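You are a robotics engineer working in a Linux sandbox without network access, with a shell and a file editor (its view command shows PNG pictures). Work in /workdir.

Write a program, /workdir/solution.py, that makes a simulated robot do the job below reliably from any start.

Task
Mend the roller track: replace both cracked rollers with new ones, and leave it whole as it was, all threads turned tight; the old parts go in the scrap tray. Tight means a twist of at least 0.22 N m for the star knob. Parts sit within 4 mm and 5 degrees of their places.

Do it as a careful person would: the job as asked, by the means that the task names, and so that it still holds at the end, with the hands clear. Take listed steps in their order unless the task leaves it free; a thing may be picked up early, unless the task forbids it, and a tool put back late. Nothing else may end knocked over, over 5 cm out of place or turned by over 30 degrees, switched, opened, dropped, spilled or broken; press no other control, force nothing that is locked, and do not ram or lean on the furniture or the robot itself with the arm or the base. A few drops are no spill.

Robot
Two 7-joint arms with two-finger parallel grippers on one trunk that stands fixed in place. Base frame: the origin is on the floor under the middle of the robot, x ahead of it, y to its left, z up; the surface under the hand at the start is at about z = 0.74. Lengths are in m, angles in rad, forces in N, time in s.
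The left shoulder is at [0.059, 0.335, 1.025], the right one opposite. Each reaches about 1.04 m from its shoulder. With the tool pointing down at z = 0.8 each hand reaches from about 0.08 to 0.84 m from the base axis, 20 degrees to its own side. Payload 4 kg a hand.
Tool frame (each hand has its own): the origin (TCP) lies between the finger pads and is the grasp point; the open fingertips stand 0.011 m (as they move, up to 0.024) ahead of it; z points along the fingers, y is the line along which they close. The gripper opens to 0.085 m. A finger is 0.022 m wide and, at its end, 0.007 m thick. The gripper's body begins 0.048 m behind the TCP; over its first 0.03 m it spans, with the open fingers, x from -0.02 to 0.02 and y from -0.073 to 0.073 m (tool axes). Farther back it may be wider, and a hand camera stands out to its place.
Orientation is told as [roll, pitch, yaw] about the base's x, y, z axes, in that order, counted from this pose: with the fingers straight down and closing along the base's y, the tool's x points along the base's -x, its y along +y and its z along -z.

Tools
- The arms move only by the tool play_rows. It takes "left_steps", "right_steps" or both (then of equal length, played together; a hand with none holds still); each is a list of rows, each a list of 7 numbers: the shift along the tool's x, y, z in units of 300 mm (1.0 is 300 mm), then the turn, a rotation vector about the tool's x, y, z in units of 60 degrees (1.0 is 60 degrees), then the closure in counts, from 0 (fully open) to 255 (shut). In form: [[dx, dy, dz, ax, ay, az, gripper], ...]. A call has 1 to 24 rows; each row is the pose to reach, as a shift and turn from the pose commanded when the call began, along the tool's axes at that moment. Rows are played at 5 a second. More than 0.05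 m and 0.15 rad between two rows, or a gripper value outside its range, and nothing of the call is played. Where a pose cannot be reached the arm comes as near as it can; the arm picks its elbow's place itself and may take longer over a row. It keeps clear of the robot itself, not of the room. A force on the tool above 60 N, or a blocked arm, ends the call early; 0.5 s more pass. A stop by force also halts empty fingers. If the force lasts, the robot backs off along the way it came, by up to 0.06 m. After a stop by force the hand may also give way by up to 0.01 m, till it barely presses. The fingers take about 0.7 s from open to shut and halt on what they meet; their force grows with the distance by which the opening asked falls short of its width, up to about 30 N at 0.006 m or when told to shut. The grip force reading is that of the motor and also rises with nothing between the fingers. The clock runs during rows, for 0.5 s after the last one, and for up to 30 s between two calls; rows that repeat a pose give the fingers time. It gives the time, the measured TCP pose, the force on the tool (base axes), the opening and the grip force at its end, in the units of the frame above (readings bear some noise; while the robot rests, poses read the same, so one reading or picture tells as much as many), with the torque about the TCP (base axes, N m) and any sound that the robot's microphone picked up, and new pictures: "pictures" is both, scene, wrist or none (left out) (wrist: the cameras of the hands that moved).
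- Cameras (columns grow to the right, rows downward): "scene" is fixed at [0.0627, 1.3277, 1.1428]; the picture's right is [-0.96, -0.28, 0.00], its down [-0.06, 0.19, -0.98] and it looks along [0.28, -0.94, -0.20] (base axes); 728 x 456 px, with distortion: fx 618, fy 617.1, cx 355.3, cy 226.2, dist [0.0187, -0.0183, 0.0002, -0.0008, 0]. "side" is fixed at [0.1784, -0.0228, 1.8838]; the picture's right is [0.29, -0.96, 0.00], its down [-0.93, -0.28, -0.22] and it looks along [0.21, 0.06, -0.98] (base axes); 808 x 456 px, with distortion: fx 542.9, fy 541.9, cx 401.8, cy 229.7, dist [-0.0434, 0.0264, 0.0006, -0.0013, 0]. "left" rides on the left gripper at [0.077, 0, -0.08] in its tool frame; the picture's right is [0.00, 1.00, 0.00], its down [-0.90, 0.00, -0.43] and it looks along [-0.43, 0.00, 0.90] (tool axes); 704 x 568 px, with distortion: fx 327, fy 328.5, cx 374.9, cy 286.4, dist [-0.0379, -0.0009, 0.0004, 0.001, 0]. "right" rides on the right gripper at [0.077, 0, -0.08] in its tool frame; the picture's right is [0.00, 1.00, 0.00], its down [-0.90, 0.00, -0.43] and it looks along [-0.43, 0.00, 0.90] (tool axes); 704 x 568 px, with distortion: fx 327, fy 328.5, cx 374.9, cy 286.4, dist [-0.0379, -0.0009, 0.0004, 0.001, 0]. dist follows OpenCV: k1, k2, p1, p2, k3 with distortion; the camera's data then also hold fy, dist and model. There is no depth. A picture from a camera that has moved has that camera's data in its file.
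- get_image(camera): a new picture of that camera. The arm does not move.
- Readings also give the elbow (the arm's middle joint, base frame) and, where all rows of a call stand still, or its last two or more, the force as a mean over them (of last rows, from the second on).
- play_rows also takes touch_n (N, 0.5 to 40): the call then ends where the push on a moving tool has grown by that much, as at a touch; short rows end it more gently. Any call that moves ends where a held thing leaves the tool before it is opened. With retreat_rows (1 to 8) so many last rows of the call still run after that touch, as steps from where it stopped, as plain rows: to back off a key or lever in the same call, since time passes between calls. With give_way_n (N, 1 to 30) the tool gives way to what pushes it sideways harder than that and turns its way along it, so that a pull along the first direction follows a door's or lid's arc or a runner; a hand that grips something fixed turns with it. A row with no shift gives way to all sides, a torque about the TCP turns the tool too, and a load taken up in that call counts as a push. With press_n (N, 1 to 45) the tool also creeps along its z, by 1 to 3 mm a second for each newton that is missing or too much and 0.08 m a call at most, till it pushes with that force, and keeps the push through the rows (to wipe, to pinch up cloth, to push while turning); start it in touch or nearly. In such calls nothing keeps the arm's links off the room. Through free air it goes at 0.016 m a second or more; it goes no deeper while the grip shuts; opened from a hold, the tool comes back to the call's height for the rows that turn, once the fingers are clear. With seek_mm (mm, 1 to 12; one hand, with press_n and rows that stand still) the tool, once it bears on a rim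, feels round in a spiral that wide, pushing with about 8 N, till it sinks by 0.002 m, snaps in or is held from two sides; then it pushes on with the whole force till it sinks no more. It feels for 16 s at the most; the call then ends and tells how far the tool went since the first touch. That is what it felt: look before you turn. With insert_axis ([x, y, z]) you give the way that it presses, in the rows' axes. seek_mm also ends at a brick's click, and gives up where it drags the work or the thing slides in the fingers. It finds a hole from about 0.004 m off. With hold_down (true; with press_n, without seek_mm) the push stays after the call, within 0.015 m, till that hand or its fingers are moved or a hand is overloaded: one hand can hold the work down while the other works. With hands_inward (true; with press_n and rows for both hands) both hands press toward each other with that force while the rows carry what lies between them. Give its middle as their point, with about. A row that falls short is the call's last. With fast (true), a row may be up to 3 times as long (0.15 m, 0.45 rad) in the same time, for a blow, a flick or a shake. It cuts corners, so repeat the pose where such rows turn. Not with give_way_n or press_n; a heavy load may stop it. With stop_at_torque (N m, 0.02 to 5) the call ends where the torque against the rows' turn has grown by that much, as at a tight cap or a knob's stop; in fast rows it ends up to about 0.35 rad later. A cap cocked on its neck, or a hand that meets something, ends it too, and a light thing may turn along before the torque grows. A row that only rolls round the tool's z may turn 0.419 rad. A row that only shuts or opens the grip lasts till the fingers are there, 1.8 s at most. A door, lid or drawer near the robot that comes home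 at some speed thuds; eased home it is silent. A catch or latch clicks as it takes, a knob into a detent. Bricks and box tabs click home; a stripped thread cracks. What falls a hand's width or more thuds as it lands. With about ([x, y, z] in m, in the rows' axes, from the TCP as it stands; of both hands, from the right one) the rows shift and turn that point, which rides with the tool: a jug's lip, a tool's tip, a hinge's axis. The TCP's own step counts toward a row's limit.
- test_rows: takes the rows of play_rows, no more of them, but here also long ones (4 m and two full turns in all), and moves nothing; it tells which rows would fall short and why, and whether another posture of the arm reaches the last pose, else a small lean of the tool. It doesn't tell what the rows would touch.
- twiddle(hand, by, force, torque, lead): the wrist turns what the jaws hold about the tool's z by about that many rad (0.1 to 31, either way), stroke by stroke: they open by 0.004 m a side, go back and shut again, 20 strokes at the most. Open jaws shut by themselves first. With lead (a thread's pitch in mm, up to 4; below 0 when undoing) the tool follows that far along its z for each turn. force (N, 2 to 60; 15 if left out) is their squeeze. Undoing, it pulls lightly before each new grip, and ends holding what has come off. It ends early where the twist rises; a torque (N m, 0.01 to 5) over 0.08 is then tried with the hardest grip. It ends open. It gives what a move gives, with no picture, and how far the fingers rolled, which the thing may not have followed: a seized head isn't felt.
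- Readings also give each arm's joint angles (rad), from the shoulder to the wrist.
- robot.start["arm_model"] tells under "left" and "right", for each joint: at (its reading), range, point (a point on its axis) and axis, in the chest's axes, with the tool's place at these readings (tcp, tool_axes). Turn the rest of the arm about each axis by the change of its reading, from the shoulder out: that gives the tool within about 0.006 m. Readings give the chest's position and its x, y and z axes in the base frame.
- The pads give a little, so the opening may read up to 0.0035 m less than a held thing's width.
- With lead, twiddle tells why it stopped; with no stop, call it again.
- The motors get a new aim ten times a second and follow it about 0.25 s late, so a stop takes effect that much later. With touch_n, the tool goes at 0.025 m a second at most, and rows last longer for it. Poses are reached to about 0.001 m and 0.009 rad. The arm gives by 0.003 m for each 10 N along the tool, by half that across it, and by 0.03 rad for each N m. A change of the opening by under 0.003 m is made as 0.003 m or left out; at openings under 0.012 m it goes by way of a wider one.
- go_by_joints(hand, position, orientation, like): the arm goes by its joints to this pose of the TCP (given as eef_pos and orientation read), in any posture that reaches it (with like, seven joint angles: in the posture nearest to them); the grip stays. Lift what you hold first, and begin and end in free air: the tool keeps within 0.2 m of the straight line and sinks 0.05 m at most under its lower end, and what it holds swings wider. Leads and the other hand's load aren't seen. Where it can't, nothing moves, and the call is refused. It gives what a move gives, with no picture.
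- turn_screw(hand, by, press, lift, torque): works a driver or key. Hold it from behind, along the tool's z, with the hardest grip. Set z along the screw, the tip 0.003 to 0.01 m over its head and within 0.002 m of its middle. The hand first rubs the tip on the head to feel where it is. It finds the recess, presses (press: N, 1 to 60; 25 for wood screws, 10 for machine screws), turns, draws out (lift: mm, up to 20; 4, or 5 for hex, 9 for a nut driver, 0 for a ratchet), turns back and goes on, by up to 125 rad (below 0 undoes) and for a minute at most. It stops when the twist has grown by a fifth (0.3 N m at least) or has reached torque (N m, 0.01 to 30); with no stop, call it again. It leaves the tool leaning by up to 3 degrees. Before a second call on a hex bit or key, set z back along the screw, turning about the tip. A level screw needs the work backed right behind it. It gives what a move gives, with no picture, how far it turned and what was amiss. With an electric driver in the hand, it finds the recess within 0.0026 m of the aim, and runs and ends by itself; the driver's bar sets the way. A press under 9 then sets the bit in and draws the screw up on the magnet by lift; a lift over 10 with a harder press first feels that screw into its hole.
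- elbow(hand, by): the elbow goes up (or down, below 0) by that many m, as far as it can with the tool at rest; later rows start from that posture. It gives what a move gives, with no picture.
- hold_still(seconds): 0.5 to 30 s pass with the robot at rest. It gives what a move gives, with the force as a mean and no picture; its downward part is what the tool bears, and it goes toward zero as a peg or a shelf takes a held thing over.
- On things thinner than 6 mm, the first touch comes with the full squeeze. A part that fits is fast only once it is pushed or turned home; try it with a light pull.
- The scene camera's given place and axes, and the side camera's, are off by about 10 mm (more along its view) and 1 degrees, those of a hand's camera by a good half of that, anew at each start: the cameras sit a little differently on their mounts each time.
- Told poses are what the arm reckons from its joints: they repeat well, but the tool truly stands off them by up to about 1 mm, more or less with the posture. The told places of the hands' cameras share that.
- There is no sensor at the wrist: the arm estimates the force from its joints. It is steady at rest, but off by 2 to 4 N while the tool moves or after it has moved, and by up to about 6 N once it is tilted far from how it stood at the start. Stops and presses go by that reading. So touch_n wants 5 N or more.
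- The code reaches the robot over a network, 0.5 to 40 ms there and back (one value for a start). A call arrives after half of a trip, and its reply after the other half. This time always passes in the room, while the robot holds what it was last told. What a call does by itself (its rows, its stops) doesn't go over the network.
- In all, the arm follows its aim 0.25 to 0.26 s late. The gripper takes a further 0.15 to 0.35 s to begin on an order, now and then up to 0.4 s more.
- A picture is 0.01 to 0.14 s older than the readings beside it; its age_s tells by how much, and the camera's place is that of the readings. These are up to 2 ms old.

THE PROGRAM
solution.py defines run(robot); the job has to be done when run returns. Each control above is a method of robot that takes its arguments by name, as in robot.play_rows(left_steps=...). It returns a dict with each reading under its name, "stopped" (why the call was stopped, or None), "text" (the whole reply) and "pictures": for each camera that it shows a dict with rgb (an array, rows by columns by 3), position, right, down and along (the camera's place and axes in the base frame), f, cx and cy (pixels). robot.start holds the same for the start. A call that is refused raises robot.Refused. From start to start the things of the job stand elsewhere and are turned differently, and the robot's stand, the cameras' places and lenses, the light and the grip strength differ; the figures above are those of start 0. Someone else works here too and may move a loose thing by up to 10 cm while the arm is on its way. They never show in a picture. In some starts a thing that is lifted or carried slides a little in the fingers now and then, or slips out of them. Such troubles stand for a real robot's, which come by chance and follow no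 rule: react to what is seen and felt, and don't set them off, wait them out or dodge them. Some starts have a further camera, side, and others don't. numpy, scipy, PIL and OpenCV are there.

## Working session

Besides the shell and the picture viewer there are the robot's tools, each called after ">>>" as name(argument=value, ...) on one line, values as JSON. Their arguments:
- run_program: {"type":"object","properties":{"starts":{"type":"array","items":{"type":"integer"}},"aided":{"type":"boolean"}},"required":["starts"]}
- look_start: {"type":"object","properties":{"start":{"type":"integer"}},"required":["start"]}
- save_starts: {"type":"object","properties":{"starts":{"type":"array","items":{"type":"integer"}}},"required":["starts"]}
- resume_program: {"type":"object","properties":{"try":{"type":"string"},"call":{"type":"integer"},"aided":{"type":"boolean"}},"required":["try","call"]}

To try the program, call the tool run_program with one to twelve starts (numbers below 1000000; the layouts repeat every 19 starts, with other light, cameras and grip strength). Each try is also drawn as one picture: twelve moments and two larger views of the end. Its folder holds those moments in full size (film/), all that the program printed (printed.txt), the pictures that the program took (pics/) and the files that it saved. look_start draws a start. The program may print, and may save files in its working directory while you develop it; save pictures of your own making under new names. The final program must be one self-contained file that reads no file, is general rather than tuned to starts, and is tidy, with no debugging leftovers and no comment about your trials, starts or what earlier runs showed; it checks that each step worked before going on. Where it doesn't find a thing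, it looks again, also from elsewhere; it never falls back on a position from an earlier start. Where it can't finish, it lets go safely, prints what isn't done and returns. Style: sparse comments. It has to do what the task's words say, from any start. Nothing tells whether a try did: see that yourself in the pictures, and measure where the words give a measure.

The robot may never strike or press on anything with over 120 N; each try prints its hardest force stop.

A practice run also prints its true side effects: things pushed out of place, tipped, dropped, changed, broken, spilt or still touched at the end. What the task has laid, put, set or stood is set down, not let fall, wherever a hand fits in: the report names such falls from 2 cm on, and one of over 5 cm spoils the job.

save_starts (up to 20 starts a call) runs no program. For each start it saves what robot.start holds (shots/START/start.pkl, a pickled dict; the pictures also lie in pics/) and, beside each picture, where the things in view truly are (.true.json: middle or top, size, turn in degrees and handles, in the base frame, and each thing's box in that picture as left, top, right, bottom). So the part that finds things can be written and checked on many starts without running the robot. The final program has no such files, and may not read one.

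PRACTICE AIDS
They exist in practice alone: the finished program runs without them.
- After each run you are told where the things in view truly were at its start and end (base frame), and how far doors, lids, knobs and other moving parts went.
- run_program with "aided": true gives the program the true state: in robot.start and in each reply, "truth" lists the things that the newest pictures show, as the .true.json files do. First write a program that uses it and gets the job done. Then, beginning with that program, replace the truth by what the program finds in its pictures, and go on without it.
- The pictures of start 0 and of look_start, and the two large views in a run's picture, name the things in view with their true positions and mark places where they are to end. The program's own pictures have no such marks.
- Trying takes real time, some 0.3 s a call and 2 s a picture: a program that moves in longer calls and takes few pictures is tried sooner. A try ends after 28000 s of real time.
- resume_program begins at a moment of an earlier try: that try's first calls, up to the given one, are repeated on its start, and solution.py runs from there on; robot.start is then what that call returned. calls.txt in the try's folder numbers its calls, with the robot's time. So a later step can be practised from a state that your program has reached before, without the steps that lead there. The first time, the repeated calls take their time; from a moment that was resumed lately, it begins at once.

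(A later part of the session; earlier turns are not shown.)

View /workdir/pics/t2.png

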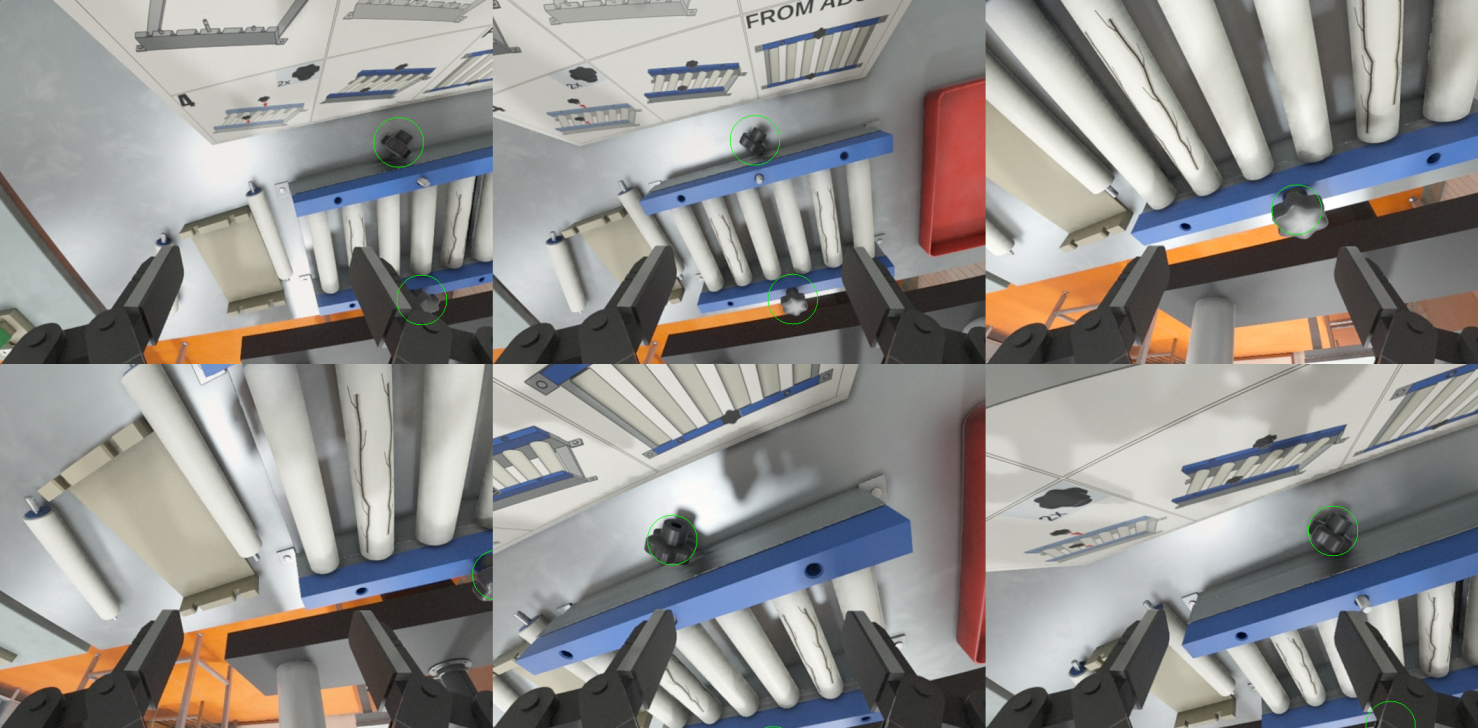

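View /workdir/pics/t.png

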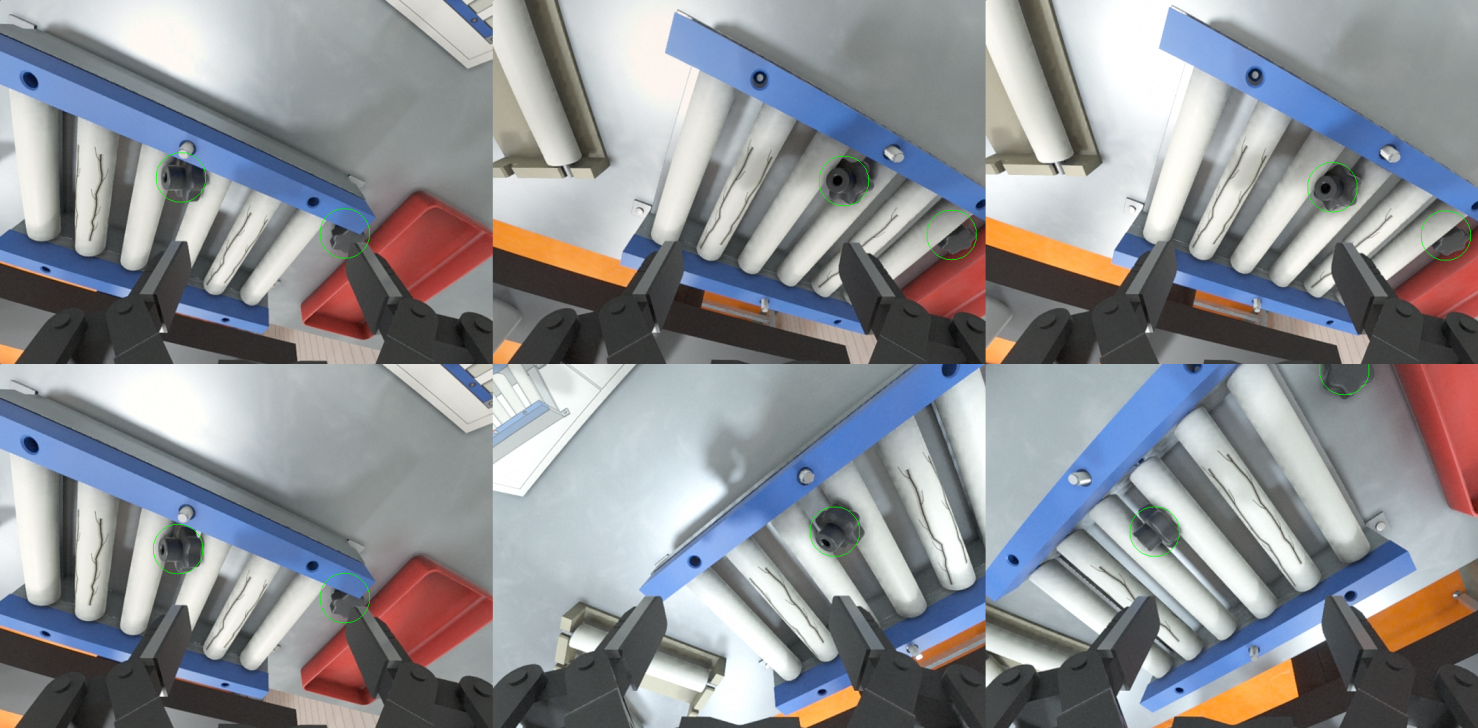

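```bash
cd /workdir && cat build.sh && cat src/10_base.py src/20_vision.py
```

```text
#!/bin/sh
cd /workdir; cat src/[0-9]*.py "$@" > solution.py; python3 -m py_compile solution.py && wc -l solution.py
"""Mends the roller track: knobs and rails off, cracked rollers out, new ones in, rails and knobs back on."""
import collections
import contextlib
import functools
import itertools

import cv2
import numpy as np
from scipy.ndimage import maximum_filter1d
from scipy.spatial.transform import Rotation

X, Y, Z = np.eye(3)
DEG = np.pi / 180
TABLE = 0.74


def rot(vector):
    return Rotation.from_rotvec(vector).as_matrix()


def rotvec(R):
    return Rotation.from_matrix(R).as_rotvec()


def norm(v):
    return np.linalg.norm(v, axis=-1)


def unit(v):
    return v / (norm(v)[..., None] + 1e-12)


def wrap(angle, period=2 * np.pi):
    return (angle + period / 2) % period - period / 2


def heading(v):
    return np.arctan2(v[1], v[0])


def tip(a, b):
    """The rotation vector of the shortest turn from direction a to direction b."""
    axis = np.cross(a, b)
    return unit(axis) * np.arctan2(norm(axis), a @ b)


class Pose:
    def __init__(self, p=np.zeros(3), R=np.eye(3)):
        self.p, self.R = np.array(p, float), R

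    def __call__(self, points):
        return points @ self.R.T + self.p

    def __matmul__(self, other):
        return Pose(self(other.p), self.R @ other.R)

    def __add__(self, shift):
        return Pose(self.p + shift, self.R)

    @property
    def inv(self):
        return Pose(-self.p @ self.R, self.R.T)

    def nudged(self, twist):
        return self @ Pose(twist[:3], rot(twist[3:]))


def level(p, yaw=0.0):
    return Pose(p, rot(yaw * Z))


# ---------------------------------------------------------------- shapes and pictures

def box(half, centre=(0, 0, 0)):
    return np.array(list(itertools.product((-1, 1), repeat=3))) * half + centre


def circle(radius, centre, count=24):
    a = np.arange(count) * 2 * np.pi / count
    return np.c_[radius * np.cos(a), radius * np.sin(a), 0 * a] + centre


def drum(radius, low, high, x=0.0, y=0.0, count=24):
    return np.vstack([circle(radius, (x, y, low), count), circle(radius, (x, y, high), count)])


MOUNT = Pose([0.077, 0, -0.08], rot(-25.5 * DEG * Y) @ rot(90 * DEG * Z))


def fingertip(width):
    """How far the fingertips stand ahead of the TCP."""
    return np.interp(width, (0.0, 0.03, 0.05, 0.07, 0.085), (0.024, 0.0228, 0.021, 0.016, 0.011))


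class View:
    """A picture of a hand camera with the pose it was taken from."""

    def __init__(self, picture, tcp, width, eye):
        self.rgb = picture['rgb'].astype(np.float32)
        self.focus, self.centre = np.array([picture['f'], picture['fy']]), np.array([picture['cx'], picture['cy']])
        self.dist, self.tcp, self.width, self.eye = picture['dist'], tcp, width, eye
        self.update()

    def update(self):
        self.camera = self.tcp @ self.eye.mount
        self.clear = np.zeros(self.rgb.shape[:2], np.uint8)
        self.clear[4:-4, 4:-4] = 1
        inner, end = self.width / 2 - 0.001, fingertip(self.width)
        finger = box((0.012, 0.0065, 0.02), (0, inner + 0.0065, end - 0.019))
        link = np.vstack([box((0.013, 0.01, 0.001), (0, inner + 0.01, end - 0.034)), box((0.019, 0.028, 0.001), (0, 0.047, -0.052))])
        for part in (finger, link, finger * (1, -1, 1), link * (1, -1, 1)):
            cv2.fillConvexPoly(self.clear, cv2.convexHull(self.project(self.tcp(part)).astype(np.int32)), 0)
        self.clear[510:] = 0

    def project(self, points, camera=None):
        c = (camera or self.camera).inv(points)
        x, y = (np.clip(c[..., i] / np.maximum(c[..., 2], 1e-3), -1.8, 1.8) for i in (0, 1))
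        k1, k2, p1, p2, k3 = self.dist
        r2 = np.minimum(x * x + y * y, 3)
        g = 1 + r2 * (k1 + r2 * (k2 + r2 * k3))
        bent = x * g + 2 * p1 * x * y + p2 * (r2 + 2 * x * x), y * g + p1 * (r2 + 2 * y * y) + 2 * p2 * x * y
        return np.stack(bent, -1) * self.focus + self.centre

    def sample(self, uv, image=None):
        uv = uv.astype(np.float32).reshape(len(uv), -1, 2)
        return cv2.remap(self.rgb if image is None else image, uv, None, cv2.INTER_LINEAR)

    def sees(self, uv):
        return self.sample(uv, self.clear).reshape(uv.shape[:-1]) > 0

    def cover(self, things):
        """The pixels that shapes at their poses cover."""
        mask = np.zeros_like(self.clear)
        for shape, pose in things:
            for piece in shape.pieces:
                cv2.fillConvexPoly(mask, cv2.convexHull(self.project(pose(piece)).round().astype(np.int32)), 1)
        return mask > 0


class Eye:
    """What is known of one hand camera: its mount and the colour that a roller has in it."""

    def __init__(self):
        self.mount, self.cream = MOUNT, np.full(3, 200.0)


def ramp(value, zero, one):
    return np.clip((value - zero) / (one - zero), 0, 1)


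def likeness(colour, rgb, eye):
    """How much each pixel looks like the colour, from 0 to 1."""
    r, g, b = np.moveaxis(np.log((rgb + 6) / (eye.cream + 6)), -1, 0)
    light, yellow, red = (r + g + b) / 3, (r + g) / 2 - b, r - g
    if colour == 'blue':
        return ramp(yellow, -0.2, -0.45) * ramp(light, -2.3, -1.9)
    if colour == 'red':
        return ramp(red, 0.35, 0.65) * ramp(red - yellow, 0, 0.2)
    if colour == 'khaki':
        return ramp(yellow, 0.05, 0.09) * ramp(red, 0.25, 0.15) * ramp(light, -1.6, -1.2)
    if colour == 'black':
        return ramp(light, -0.6, -1.1) * ramp(abs(yellow + 0.06), 0.4, 0.2)
    tint = np.maximum(red - 0.04, 0)
    cream = ramp(yellow, -0.05, -0.015) * ramp(yellow - 1.2 * tint, 0.12, 0.08) * ramp(light + tint, -1.4, -0.8) * ramp(red, 0.7, 0.5)
    return cream + (0.5 - cream) * ramp(np.median(rgb, -1), 244, 253)


class Shape:
    """A union of convex pieces of one colour, with round holes (centre, radius) in faces across its z."""

    def __init__(self, colour, pieces, holes=()):
        self.colour, self.pieces, self.holes = colour, pieces, holes
        self.contrast = 0.2 if colour == 'black' else 0.07

    def outline(self, view, pose):
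        """Points of the silhouette in the shape's frame, and its direction at each."""
        in_tool, eye = view.tcp.inv @ pose, view.eye.mount.p

        def flat(points):
            rays = in_tool(points) - eye
            return rays[:, :2] / np.maximum(rays[:, 2:], 0.01)

        rings = [piece[cv2.convexHull(np.float32(flat(piece)), returnPoints=False)[:, 0]] for piece in self.pieces]
        lines = []
        for ring in rings:
            sides = np.roll(ring, -1, 0) - ring
            ends = np.r_[0, np.cumsum(norm(sides))]
            at = np.linspace(0, ends[-1], int(np.clip(ends[-1] / 0.002, 40, 200)), endpoint=False) + 1e-4
            k = np.searchsorted(ends, at) - 1
            points = ring[k] + unit(sides[k]) * (at - ends[k])[:, None]
            keep = np.ones(len(points), bool)
            for other in (flat(r) for r in rings if r is not ring):
                edge, to = np.roll(other, -1, 0) - other, flat(points)[:, None] - other
                keep &= (edge[:, 0] * to[..., 1] - edge[:, 1] * to[..., 0]).min(1) < -1e-6
            lines.append((points[keep], unit(sides[k])[keep]))
        for centre, radius in self.holes:
            facing = unit(in_tool.inv(eye) - centre)[2] * np.sign(centre[2])
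            if facing > 0.5:
                rim = circle(radius, 0, 16)
                lines.append((rim + centre, unit(np.cross(rim, Z)) * -np.sign(centre[2])))
        return tuple(np.vstack(part) for part in zip(*lines))

    def edges(self, view, pose, reach):
        """For each visible silhouette point the nearby edge: point, pixel, normal, whether there is one, its step."""
        points, along = self.outline(view, pose)
        uv = view.project(pose(points))
        along = unit(view.project(pose(points + 1e-4 * along)) - uv)
        out = np.c_[along[:, 1], -along[:, 0]]
        seen = view.sees(uv - 3 * out) & view.sees(uv + 3 * out)
        points, uv, along, out = points[seen], uv[seen], along[seen], out[seen]
        if not len(points):
            return points, uv, out, seen[seen], points[:, 0]
        s = np.arange(-reach - 4, reach + 4.1, 0.5)
        line = uv[:, None] + s[:, None] * out[:, None]
        rgb = np.mean([view.sample(line + k * along[:, None]) for k in (-2, -1, 0, 1, 2)], 0)
        like = likeness(self.colour, (rgb[:, :-4] + rgb[:, 2:-2] + rgb[:, 4:]) / 3, view.eye)
        step = norm(rgb[:, 10:-6] - rgb[:, 6:-10]) / (norm(rgb[:, 8:-8]) + 60)
        strength = np.sqrt(step) * like[:, :-12] * (1.3 - like[:, 12:]) * view.sees(line)[:, 8:-8]
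        rows = np.arange(len(points))
        k = np.argmax(strength * np.exp(-0.5 * (s[8:-8] / (reach + 1)) ** 2), 1)
        window = rgb[rows[:, None], k[:, None] + np.arange(3, 14)]
        slope = np.maximum(np.diff((window * (window[:, -1:] - window[:, :1])).sum(2), axis=1), 0) ** 2
        offset = s[k + 8] + slope @ np.arange(-2.25, 2.3, 0.5) / (slope.sum(1) + 1e-9)
        found = (strength[rows, k] > 0.04) & (step[rows, k] > self.contrast / 3)
        return points, uv + offset[:, None] * out, out, found, step[rows, k]

    def match(self, view, pose):
        """The share of the visible silhouette that lies on clear edges."""
        points, uv, out, found, step = self.edges(view, pose, 4)
        near = ramp(abs(((view.project(pose(points)) - uv) * out).sum(1)), 2.5, 1.2)
        return (found * near * ramp(step, 0, self.contrast)).sum() / (len(points) + 5)

    def fit(self, views, pose, doubt, axes=None, reaches=(16, 8, 4, 3)):
        """The pose at which the silhouette lies best on the edges; doubt bounds the shift and turn along the axes."""
        axes, x = pose.R if axes is None else axes, np.zeros(6)

        def moved(x):
            return Pose(pose.p + axes @ (x * doubt)[:3], rot(axes @ (x * doubt)[3:]) @ pose.R)

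        def misfit(x):
            at = moved(x)
            return np.concatenate([((view.project(at(p[ok])) - uv[ok]) * out[ok]).sum(1) for view, p, uv, out, ok in edges])

        for reach in reaches:
            edges = [(view, *self.edges(view, moved(x), reach)[:4]) for view in views]
            x = solve(misfit, x, reach / 5)
        return moved(x)

    def search(self, views, centre, radius, known=(), count=3):
        """Level poses near the centre and at its height where the footprint has the colour and its border hasn't."""
        size = norm(np.vstack(self.pieces)[:, :2]).max()
        cell = 0.002 if size < 0.05 else 0.004
        half, cells = int(size / cell) + 5, int((radius + size) / cell)
        steps = np.arange(-cells, cells + 1) * cell
        grid = np.dstack([*np.meshgrid(steps, steps), np.zeros((len(steps),) * 2)]) + centre
        top = from_above(views, self.colour, grid + np.vstack(self.pieces)[:, 2].mean() * Z, known)
        best, yaws = np.full(top.shape, -9.0), np.zeros(top.shape)
        for yaw in np.arange(-90, 90, 180 if size < 0.05 else 3) * DEG:
            inside = np.zeros((2 * half + 1,) * 2, np.uint8)
            for piece in self.pieces:
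                cv2.fillConvexPoly(inside, cv2.convexHull(np.int32(16 * (level(0 * Z, yaw)(piece)[:, :2] / cell + half))), 1, shift=4)
            border = cv2.dilate(inside, np.ones((7, 7))) - inside
            score = cv2.filter2D(top, -1, inside / inside.sum() - 0.7 * border / border.sum(), borderType=cv2.BORDER_CONSTANT)
            best, yaws = np.maximum(best, score), np.where(score > best, yaw, yaws)
        best[norm(grid - centre) > radius] = -9
        found = []
        for _ in range(count):
            k = np.unravel_index(best.argmax(), best.shape)
            if best[k] > 0.25:
                found.append(level(grid[k], yaws[k]))
                best[norm(found[-1].inv(grid) / (max(size / 2, 0.025), 0.025, 1)) < 1] = -9
        return found

    def fill(self, view, pose):
        """How much of the shape has its colour."""
        pixels = view.rgb[view.cover([(self, pose)]) & (view.clear > 0)]
        return likeness(self.colour, pixels, view.eye).sum() / (len(pixels) + 50)

    def rating(self, views, pose):
        """How well all the views bear out that the shape is at the pose, from 0 to 1."""
        marks = [self.match(view, pose) * min(1, self.fill(view, pose) / 0.5) for view in views]
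        return (np.mean(marks) + min(marks)) / 2


class Cylinder(Shape):
    """A cylinder along x whose end faces have caps of another colour."""

    def __init__(self, colour, radius, half, cap):
        super().__init__(colour, [drum(radius, -half, half)[:, (2, 0, 1)]])
        self.radius, self.half, self.cap = radius, half, cap

    def outline(self, view, pose):
        eye = pose.inv(view.camera.p)
        spread = np.arccos(min(self.radius / norm(eye[1:]), 0.9))
        side, end = np.linspace(-0.97, 0.97, 80), np.linspace(-0.9, 0.9, 20)
        x, a = np.r_[side, end * 0 + 1, -side, end * 0 - 1], np.r_[side * 0 - 1, end, side * 0 + 1, -end]
        onward = np.where(abs(x) == 1, x, 0)
        along, a = np.where(abs(a) == 1, -a, 0), heading(eye[1:]) + spread * a
        radius = np.where(onward * eye[0] > self.half, self.cap, self.radius)
        return np.c_[self.half * x, radius * np.cos(a), radius * np.sin(a)], np.c_[along, -onward * np.sin(a), onward * np.cos(a)]


def from_above(views, colour, grid, known):
    """How much the points of a grid look like the colour, from -1 to 1; 0 where they are hidden."""
    total, count = 0, 0
    for view in views:
        uv = view.project(grid)
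        seen = view.sample(uv, view.clear * ~view.cover(known)) > 0
        total, count = total + seen * (2 * likeness(colour, view.sample(uv), view.eye) - 1), count + seen
    return np.float32(total / np.maximum(count, 1))


def solve(misfit, x, scale):
    """Robust least squares on pixel gaps, linear about x, with a unit prior on x."""
    gaps, steps = misfit(x), np.eye(len(x))
    slopes = np.array([misfit(x + 1e-3 * step) - gaps for step in steps]).T / 1e-3
    change = np.zeros(len(x))
    for width in np.geomspace(5 * scale, scale, 12):
        weighted = slopes.T / (width ** 2 + (gaps + slopes @ change) ** 2)
        change = -np.linalg.solve(weighted @ slopes + 4 * steps, weighted @ gaps + 4 * x)
    return x + change


def star_bar(turn, peak=0.0201, valley=0.0162, low=0.002, high=0.0135):
    a = np.array([-30, -12, -6, 0, 6, 12, 30]) * DEG
    radius = (peak + valley) / 2 + (peak - valley) / 2 * np.cos(6 * a)
    lobe = np.c_[radius * np.cos(a + turn), radius * np.sin(a + turn), 0 * a]
    return np.vstack([sign * lobe + z * Z for sign in (-1, 1) for z in (low, high)])


def tray_wall(half, z, corner=0.012):
    return np.vstack([circle(corner, c, 12) for c in box((half[0] - corner, half[1] - corner, 0), z * Z)[::2]])


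ROLLER_RADIUS, RAIL_HALF, KNOB_HALF = 0.015, np.array([0.16, 0.0105, 0.013]), 0.0145
RAIL_HOLES = [(np.array([x, 0, z]), 0.0046) for x in (-0.104, 0, 0.104) for z in (-0.012, 0.012)]
RAIL_SEATS = [level((x, 0, 0.065), 90 * DEG) for x in (-0.1, 0.1)]
KNOB_SEATS = [level((x, 0, 0.0925)) for x in (-0.1, 0.1)]
ROLLER_SEATS = [level((0, (k - 2.5) * 0.052, 0.042)) for k in range(6)]
ROLLER = Cylinder('cream', ROLLER_RADIUS, 0.0875, 0.0122)
RAIL = Shape('blue', [box(RAIL_HALF)], RAIL_HOLES)
BOTH_RAILS = Shape('blue', [seat(box(RAIL_HALF)) for seat in RAIL_SEATS])
KNOB = Shape('black', [star_bar(turn * DEG) for turn in (30, 90, 150)] + [drum(0.0095, -KNOB_HALF, 0.003)])
TRAY = Shape('red', [np.vstack([tray_wall((0.135, 0.07), 0.035), tray_wall((0.13, 0.065), 0)])])
CRADLE = Shape('khaki', [box((0.106, 0.056, 0.0025), 0.0025 * Z)] + [box((0.006, 0.06, 0.016), (x, 0, 0.016)) for x in (-0.1, 0.1)])


def calibrate(views, track):
    """Fits the camera's mount and the track's pose together to the seated rails; returns the track's pose."""
    eye, x = views[0].eye, np.zeros(10)
    doubt = np.array([0.008, 0.008, 0.008, 0.02, 0.02, 0.02, 0.02, 0.02, 0.003, 0.03])

    def poses(x):
        x = x * doubt
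        return MOUNT.nudged(x[:6]), track.nudged(np.r_[x[6:9], 0, 0, x[9]])

    def misfit(x):
        mount, at = poses(x)
        return np.concatenate([((view.project(at(p), view.tcp @ mount) - uv) * out).sum(1) for view, p, uv, out in edges])

    for reach in (24, 12, 6, 3, 3):
        edges = []
        for view, seat in itertools.product(views, RAIL_SEATS):
            p, uv, out, ok, _ = RAIL.edges(view, poses(x)[1] @ seat, reach)
            ok &= (reach > 6) | (p[:, 2] > -0.0129)
            edges.append((view, seat(p[ok]), uv[ok], out[ok]))
        x = solve(misfit, x, reach / 5)
        eye.mount, at = poses(x)
        for view in views:
            view.update()
    tops = at(np.array([seat((x, 0, 0.013)) for seat in ROLLER_SEATS for x in np.linspace(-0.06, 0.06, 20)]))
    pixels = np.vstack([view.sample(uv)[view.sees(uv), 0] for view in views for uv in [view.project(tops)]])
    pixels = pixels[pixels.max(1) < 250] + 1
    if len(pixels):
        eye.cream = np.median(pixels / pixels.mean(1, keepdims=True), 0) * np.median(pixels)
    return at


def crack_score(views, pose):
    """How dark the darkest thin line along a roller's upper side is, against the surface beside it."""
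    along, a = np.meshgrid(np.linspace(-0.06, 0.06, 61), np.linspace(-55, 55, 56) * DEG)
    normals = np.dstack([0 * a, np.sin(a), np.cos(a)])
    points = pose(ROLLER_RADIUS * normals + along[..., None] * X)
    scores = []
    for view in views:
        uv = view.project(points)
        seen = view.sees(uv) & ((unit(view.camera.p - points) * (normals @ pose.R.T)).sum(-1) > 0.5)
        grey = np.log(view.sample(uv).mean(-1) + 6)
        dark = cv2.morphologyEx(grey, cv2.MORPH_BLACKHAT, np.ones((13, 1))) * seen
        if seen.mean() > 0.6:
            scores.append(np.median(dark.max(0)))
    return np.median(scores or [0])
```

```bash
cd /workdir && cat src/30_arm.py src/40_things.py
```

```text
# ---------------------------------------------------------------- the arms

DOWN = np.diag([-1.0, 1.0, -1.0])
UPPER_ARM, FOREARM, HAND = 0.421, 0.314, 0.31
NEAREST, FARTHEST = 0.3, 0.703
OPEN, SHUT = 0.085, 0.0


def downward(p, yaw, lean=0 * Z):
    return Pose(p, rot(lean) @ rot(yaw * Z) @ DOWN)


def yaw_and_lean(pose):
    lean = tip(-Z, pose.R[:, 2])
    return heading((rot(-lean) @ pose.R @ DOWN)[:, 0]), lean


def backed(pose, distance):
    return pose + -distance * pose.R[:, 2]


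def hand_points(opening):
    """Points on the fingers, the gripper's body, the wrist and the camera, in the tool frame."""
    end, inner = fingertip(opening), opening / 2
    points = []
    for back, half, thick in ((0, 0.011, 0.007), (0.012, 0.011, 0.011), (0.025, 0.011, 0.016), (0.036, 0.014, 0.026), (0.047, 0.016, 0.034)):
        points += [(x, side * y, end - back) for x in (-half, 0, half) for y in (inner, inner + thick) for side in (-1, 1)]
    for z, half, wide in ((-0.046, 0.022, min(inner + 0.046, 0.076)), (-0.07, 0.03, 0.076)):
        points += [(x, y, z) for x in (-half, half) for y in np.linspace(-wide, wide, 7)]
    wrist = [circle(0.055, z * Z, 8) for z in (-0.11, -0.19, -0.27, -0.35)]
    return np.vstack([points, *wrist, box((0.026, 0.026, 0.02), (0.08, 0, -0.088))])


class Arm:
    """One arm, with its poses told in the frame of the track."""

    def __init__(self, robot, side):
        self.robot, self.side, self.sign = robot, side, 1 if side == 'left' else -1
        self.eye, self.reply, self.opening = Eye(), robot.start, OPEN
        self.load, self.hold, self.resting = None, None, False
        self.set_frame(level(TABLE * Z))

    def set_frame(self, frame):
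        self.frame, self.shoulder = frame, frame.inv(np.array([0.06, 0.33 * self.sign, 1.025]))
        self.read(self.reply)
        home = np.array([self.shoulder[0] + 0.39, 0.45 * self.sign, 0.33])
        self.aim, self.home = self.tcp, downward(home, self.easy_yaw(home))

    def read(self, reply):
        def value(name):
            return np.array(reply[f'{self.side}_{name}'], float)

        self.reply, self.wound = reply, abs(value('joint angles')[0]) > 1.9
        self.tcp = self.frame.inv @ Pose(value('eef_pos'), Rotation.from_euler('xyz', value('orientation')).as_matrix() @ DOWN)
        self.elbow, self.width, self.twist = self.frame.inv(value('elbow')), float(value('gripper_width')), value('moment')[2]

    def look(self):
        return View(self.robot.get_image(camera=self.side)['pictures'][self.side], self.tcp, self.width, self.eye)

    def top_elbow(self, p, R):
        span = p - HAND * R[..., 2] - self.shoulder
        reach, out = norm(span)[..., None], unit(span)
        along = (reach ** 2 + UPPER_ARM ** 2 - FOREARM ** 2) / (2 * reach)
        return self.shoulder + along * out + np.sqrt(np.maximum(UPPER_ARM ** 2 - along ** 2, 0)) * unit(Z - out[..., 2:] * out)

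    def posture(self, p, R, elbow=None):
        """Distance from shoulder to wrist, bend of the wrist and its roll; by default with the elbow on top."""
        wrist = p - HAND * R[..., 2]
        forearm = np.einsum('...i,...ij->...j', unit(wrist - (self.top_elbow(p, R) if elbow is None else elbow)), R)
        return norm(wrist - self.shoulder), np.arccos(forearm[..., 2]), np.arctan2(forearm[..., 1], forearm[..., 0])

    def strain(self, p, R):
        """How awkward tool poses are for the arm; infinite where they are out of its reach."""
        reach, bend, roll = self.posture(p, R)
        cost = ramp(reach, 0.66, FARTHEST) + ramp(reach, 0.35, NEAREST) + ramp(bend, 0.4, 0.1) + 0.5 * ramp(abs(roll), 1.2, 2.9)
        return np.where((reach > NEAREST) & (reach < FARTHEST) & (bend < 1.9) & (abs(roll) < 2.9), cost, np.inf)

    def easy_yaw(self, p):
        return heading(p - self.shoulder) + np.pi

    def within_reach(self, pose):
        span = pose.p - HAND * pose.R[:, 2] - self.shoulder
        reach = np.clip(norm(span), NEAREST, FARTHEST + 0.005)
        return pose + (np.sqrt(max(reach ** 2 - span[2] ** 2, 0)) - norm(span[:2])) * unit(span * (1, 1, 0))

    def path(self, target):
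        """A straight way to the target that turns the way round which keeps the wrist within its range."""
        start = self.tcp
        (yaw, lean), (end_yaw, end_lean) = yaw_and_lean(start), yaw_and_lean(target)
        spin, swing = wrap(end_yaw - yaw), wrap(self.easy_yaw(target.p) - self.easy_yaw(start.p))
        if max(abs(spin), abs(swing)) > 0.2:
            due = swing + self.posture(target.p, target.R)[2] - self.posture(start.p, start.R, self.elbow)[2]
            spin = due + wrap(spin - due)
        count = int(max(norm(target.p - start.p) / 0.03, (abs(spin) + norm(end_lean - lean)) / 0.13)) + 2
        return [downward(start.p + t * (target.p - start.p), yaw + t * spin, lean + t * (end_lean - lean)) for t in np.linspace(0, 1, count)]

    def play(self, poses, opening=None, **options):
        """Plays one row a pose; returns why the arm stopped early, if it did."""
        self.opening, self.resting = self.opening if opening is None else opening, False
        for i in range(0, len(poses), 24):
            steps = [self.aim.inv @ pose for pose in poses[i:i + 24]]
            rows = np.array([[*step.p / 0.3, *rotvec(step.R) / (60 * DEG), 255 - 3000 * self.opening] for step in steps])
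            self.read(self.robot.play_rows(**{self.side + '_steps': np.round(rows, 6).tolist()}, **options))
            stopped = self.reply['stopped'] or ('out of reach' if 'out of reach' in self.reply['text'] else None)
            self.aim = self.tcp if stopped or 'press_n' in options else poses[i:i + 24][-1]
            if stopped:
                return stopped
        return None

    def follow(self, poses, opening=None, step=0.04, turn=0.14, **options):
        rows = []
        for a, b in zip([self.aim] + poses, poses):
            twist = rotvec(a.R.T @ b.R)
            count = int(max(norm(b.p - a.p) / step, norm(twist) / turn)) + 1
            rows += [Pose(a.p + t * (b.p - a.p), a.R @ rot(t * twist)) for t in np.arange(1, count + 1) / count]
        return self.play(rows, opening, **options)

    def move(self, target, opening=None, step=0.02, **options):
        """A short straight move, measured from where the tool truly stands."""
        self.aim = self.tcp
        return self.follow([target, target], opening, step, **options)

    def settle(self, target):
        for _ in range(4):
            if norm(target.p - self.tcp.p) > 0.0003 or norm(rotvec(target.R @ self.tcp.R.T)) > 0.003:
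                self.move(target)

    def grip(self, opening):
        self.play([self.aim], opening)
        return self.width

    def raise_elbow(self):
        if self.top_elbow(self.tcp.p, self.tcp.R)[2] - self.elbow[2] > 0.02:
            self.read(self.robot.elbow(hand=self.side, by=0.3))
            self.aim = self.tcp

    def unwind(self):
        """Goes up and home by the joints, into the usual posture."""
        self.move(self.within_reach(self.tcp + max(self.home.p[2] - self.tcp.p[2], 0) * Z))
        for shift in (0 * X, 0.05 * Z, -0.04 * X, 0.05 * X + 0.03 * Z, 0.06 * self.sign * Y):
            pose = self.frame @ (self.home + shift)
            with contextlib.suppress(self.robot.Refused):
                self.read(self.robot.go_by_joints(hand=self.side, position=pose.p.tolist(), like=[-0.3 * self.sign, 0.3, 0, 1.5, 0, 1.4, 0],
                                                  orientation=Rotation.from_matrix(pose.R @ DOWN).as_euler('xyz').tolist()))
                if not self.wound:
                    break
        self.aim = self.tcp


# ---------------------------------------------------------------- the things on the table, in the frame of the track

TABLE_TOP = np.array([(-0.215, -0.62), (0.485, 0.63)])
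WALL_Y, FINGER_ROOM = -0.65, 0.01
Grasp = collections.namedtuple('Grasp', 'pose width cost firm')


def solid(centre, half, rounding=0.0, turn=0 * Z):
    return Pose(centre, rot(turn)), np.array(half), rounding


def gap(points, solids, most=0.03):
    """The distance of points from the nearest of some rounded boxes."""
    least = np.full(points.shape[:-1], most)
    for pose, half, rounding in solids:
        extent = abs(pose.R) @ half + rounding + most
        near = (abs(points[..., 2] - pose.p[2]) < extent[2]) & (abs(points[..., 1] - pose.p[1]) < extent[1])
        q = abs(pose.inv(points[near])) - half
        least[near] = np.minimum(least[near], norm(np.maximum(q, 0)) + np.minimum(q.max(-1), 0) - rounding)
    return least


def grasp(point, bite, width, cost, firm, lean=0, spin=0, roll=0):
    """A hold in a part's frame: the fingertips pass the point by the bite, leaning about the line they close along."""
    R = rot(roll * DEG * X) @ rot(spin * DEG * Z) @ rot(lean * DEG * Y) @ DOWN
    return Grasp(Pose(point + (bite - fingertip(width)) * R[:, 2], R), width, cost, firm)


def both_ways(*values):
    return sorted({sign * value for value in values for sign in (-1, 1)})


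def turns(*vectors):
    """Every product of one turn from each list of rotation vectors, given in degrees."""
    return [Pose(R=functools.reduce(np.matmul, [rot(v * DEG) for v in each])) for each in itertools.product(*vectors)]


class Thing:
    shape, solids = None, ()

    def __init__(self, pose):
        self.pose, self.lost = pose, False

    def obstacles(self, pose=None):
        return [((pose or self.pose) @ at, half, rounding) for at, half, rounding in self.solids]


class Bench(Thing):
    """The track's fixed frame and the space of the leaflet behind it."""
    solids = [piece for x in (-0.1, 0.1) for piece in (
        solid((x, 0, 0.026), (0.01, 0.16, 0.026)), solid((x, 0, 0), (0.012, 0.182, 0.006)),
        solid((x, 0, 0.04), (0, 0, 0.047), 0.003), solid((0, 1.55 * x, 0), (0.1, 0.003, 0.025)))]
    solids += [solid((0.35, 0, 0.062), (0.11, 0.31, 0.17), turn=36 * DEG * Y), solid((0.35, 0, 0), (0.15, 0.33, 0.03))]


class Tray(Thing):
    shape, fair = TRAY, 0.5
    solids = [solid((0, 0, 0), (0.13, 0.065, 0.004))] + [piece for side in (-1, 1) for piece in (
        solid((0, side * 0.067, 0), (0.135, 0.003, 0.035)), solid((side * 0.132, 0, 0), (0.003, 0.07, 0.035)))]


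class Cradle(Thing):
    shape, fair = CRADLE, 0.3
    solids = [solid((0, 0, 0), (0.106, 0.056, 0.005))] + [solid((x, 0, 0), (0.006, 0.06, 0.032)) for x in (-0.1, 0.1)]


class Part(Thing):
    """A thing that gets carried. Subclasses give its body, its grasps, the turns that leave it alike and how it may lie."""
    fair, sure, leeway = 0.55, 0.72, (0.003, 0.003, 0.0025)

    def __init__(self, pose, name):
        super().__init__(pose)
        self.seat, self.name, self.views, self.laid = pose, name, [], True

    def alike(self, pose=None):
        return [(pose or self.pose) @ turn for turn in self.symmetries]

    def axis(self, pose):
        return pose(np.linspace(-self.length / 2, self.length / 2, 9)[:, None] * X)

    def lowest(self, pose):
        return pose(self.body)[:, 2].min()

    def on_seat(self):
        return any((abs(self.axis(pose) - self.axis(self.seat)) < self.leeway).all() for pose in self.alike())

    def refit(self, views, pose):
        return self.shape.fit(views, pose, self.doubt)

    def best_fit(self, views, pose):
        return self.refit(views, pose)

    def oriented(self, pose):
        return pose


class Roller(Part):
    shape, length, girth, leeway = ROLLER, 0.2, ROLLER_RADIUS, (0.0016, 0.003, 0.0025)
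    solids = [solid((0, 0, 0), (0.076, 0, 0), 0.0146), solid((0, 0, 0), (0.102, 0, 0), 0.004)]
    body = np.vstack([circle(0.0146 if abs(x) < 0.09 else 0.004, x * Z, 8) for x in np.r_[-0.106, np.linspace(-0.086, 0.086, 13), 0.106]])[:, (2, 0, 1)]
    symmetries = turns([0 * Z, 180 * Z], [a * X for a in (0, -15, 15, -30, 30)])
    postures, doubt = [Pose()], np.array([0.01, 0.01, 0.015, 0, 0.12, 0.08])
    grasps = [grasp(x * X, bite, 0.0292, abs(x) * 25 + (0.0095 - bite) * 150, abs(x) < 0.04, lean)
              for x in both_ways(0, 0.03, 0.06) for lean in both_ways(0, 15, 30) for bite in (0.0095, 0.005)]


class Rail(Part):
    shape, length, girth = RAIL, 0.3, RAIL_HALF[2]
    solids = [solid((0, 0, 0), RAIL_HALF)]
    body = np.array(list(itertools.product(np.linspace(-0.16, 0.16, 21), (-0.0105, 0, 0.0105), (-0.013, 0.013))))
    symmetries = [Pose()]
    postures, doubt = turns([0 * X, 90 * X]), np.array([0.01, 0.01, 0.015, 0.3, 0.12, 0.05])
    grasps = [grasp(x * X, bite, 0.021, abs(x) * 40 + (0.009 - bite) * 150, abs(x) < 0.04, lean, spin)
              for x in both_ways(0, 0.03, 0.07, 0.11, 0.145) for lean in both_ways(0, 10, 20, 30, 35, 40)
              for spin in (0, 180) for bite in (0.009, 0.003) if abs(x) < 0.04 or lean in (-20, 0, 20)]
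    grasps += [grasp(x * X, 0.007, 0.026, abs(x) * 40, False, lean, spin, roll) for x in both_ways(0, 0.03, 0.07, 0.11, 0.145)
               for lean in both_ways(0, 20) for spin in (0, 180) for roll in (-90, 90)]

    def oriented(self, pose):
        """The rail looks alike all ways round: keeps its top up, or on the side that it toppled to, and its ends as they were."""
        top = Z + 0.3 * unit((pose.p - self.pose.p) * (1, 1, 0)) if self.lost else Z + self.pose.R[:, 2]
        ways = [pose @ turn for turn in turns([0 * Z, 180 * Z], [0 * X, 180 * X])]
        return max(ways, key=lambda way: way.R[:, 2] @ top + way.R[:, 0] @ self.pose.R[:, 0])


class Knob(Part):
    shape, length, girth = KNOB, 0.0, KNOB_HALF
    solids = [solid((0, 0, 0), (0.011, 0.011, 0.006), 0.0085)]
    body = np.vstack([drum(0.02, 0.002, KNOB_HALF, count=8), circle(0.0095, -KNOB_HALF * Z, 8), -KNOB_HALF * Z])
    symmetries = turns([a * Z for a in range(0, 360, 60)])
    postures = (turns([a * Z for a in (0, 20, 40)], [0 * X, 180 * X])
                + turns([a * Z for a in range(0, 360, 30)], [62 * X, 110 * X]))
    doubt = np.array([0.005, 0.005, 0.008, 0.15, 0.15, 0.25])
    grasps = [grasp(0.0075 * Z, bite, width, (0.016 - bite) * 100 + spin / 60, spin == 0 and abs(lean) <= 30, lean, spin)
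              for spin, width in ((0, 0.0352), (30, 0.04)) for lean in both_ways(0, 10, 20, 30, 45, 60, 75, 90)
              for bite in (0.016, 0.011, 0.006)]
    grasps += [grasp((0.01 * np.cos(lean * DEG) - 0.011 * abs(np.sin(lean * DEG))) * Z, 0.01, 0.019, 1, False, lean, spin)
               for lean in both_ways(115, 125, 135, 150, 180) for spin in (0, 30)]
    tight, turning = True, None

    def on_stud(self):
        return (abs(self.pose.p - self.seat.p - 0.004 * Z) < (0.004, 0.004, 0.009)).all() and self.pose.R[2, 2] > 0.95

    def best_fit(self, views, pose):
        fits = [self.refit(views, pose @ spin) for spin in turns([a * Z for a in (0, 20, -20)])]
        return max(fits, key=lambda fit: self.shape.rating(views, fit))
```

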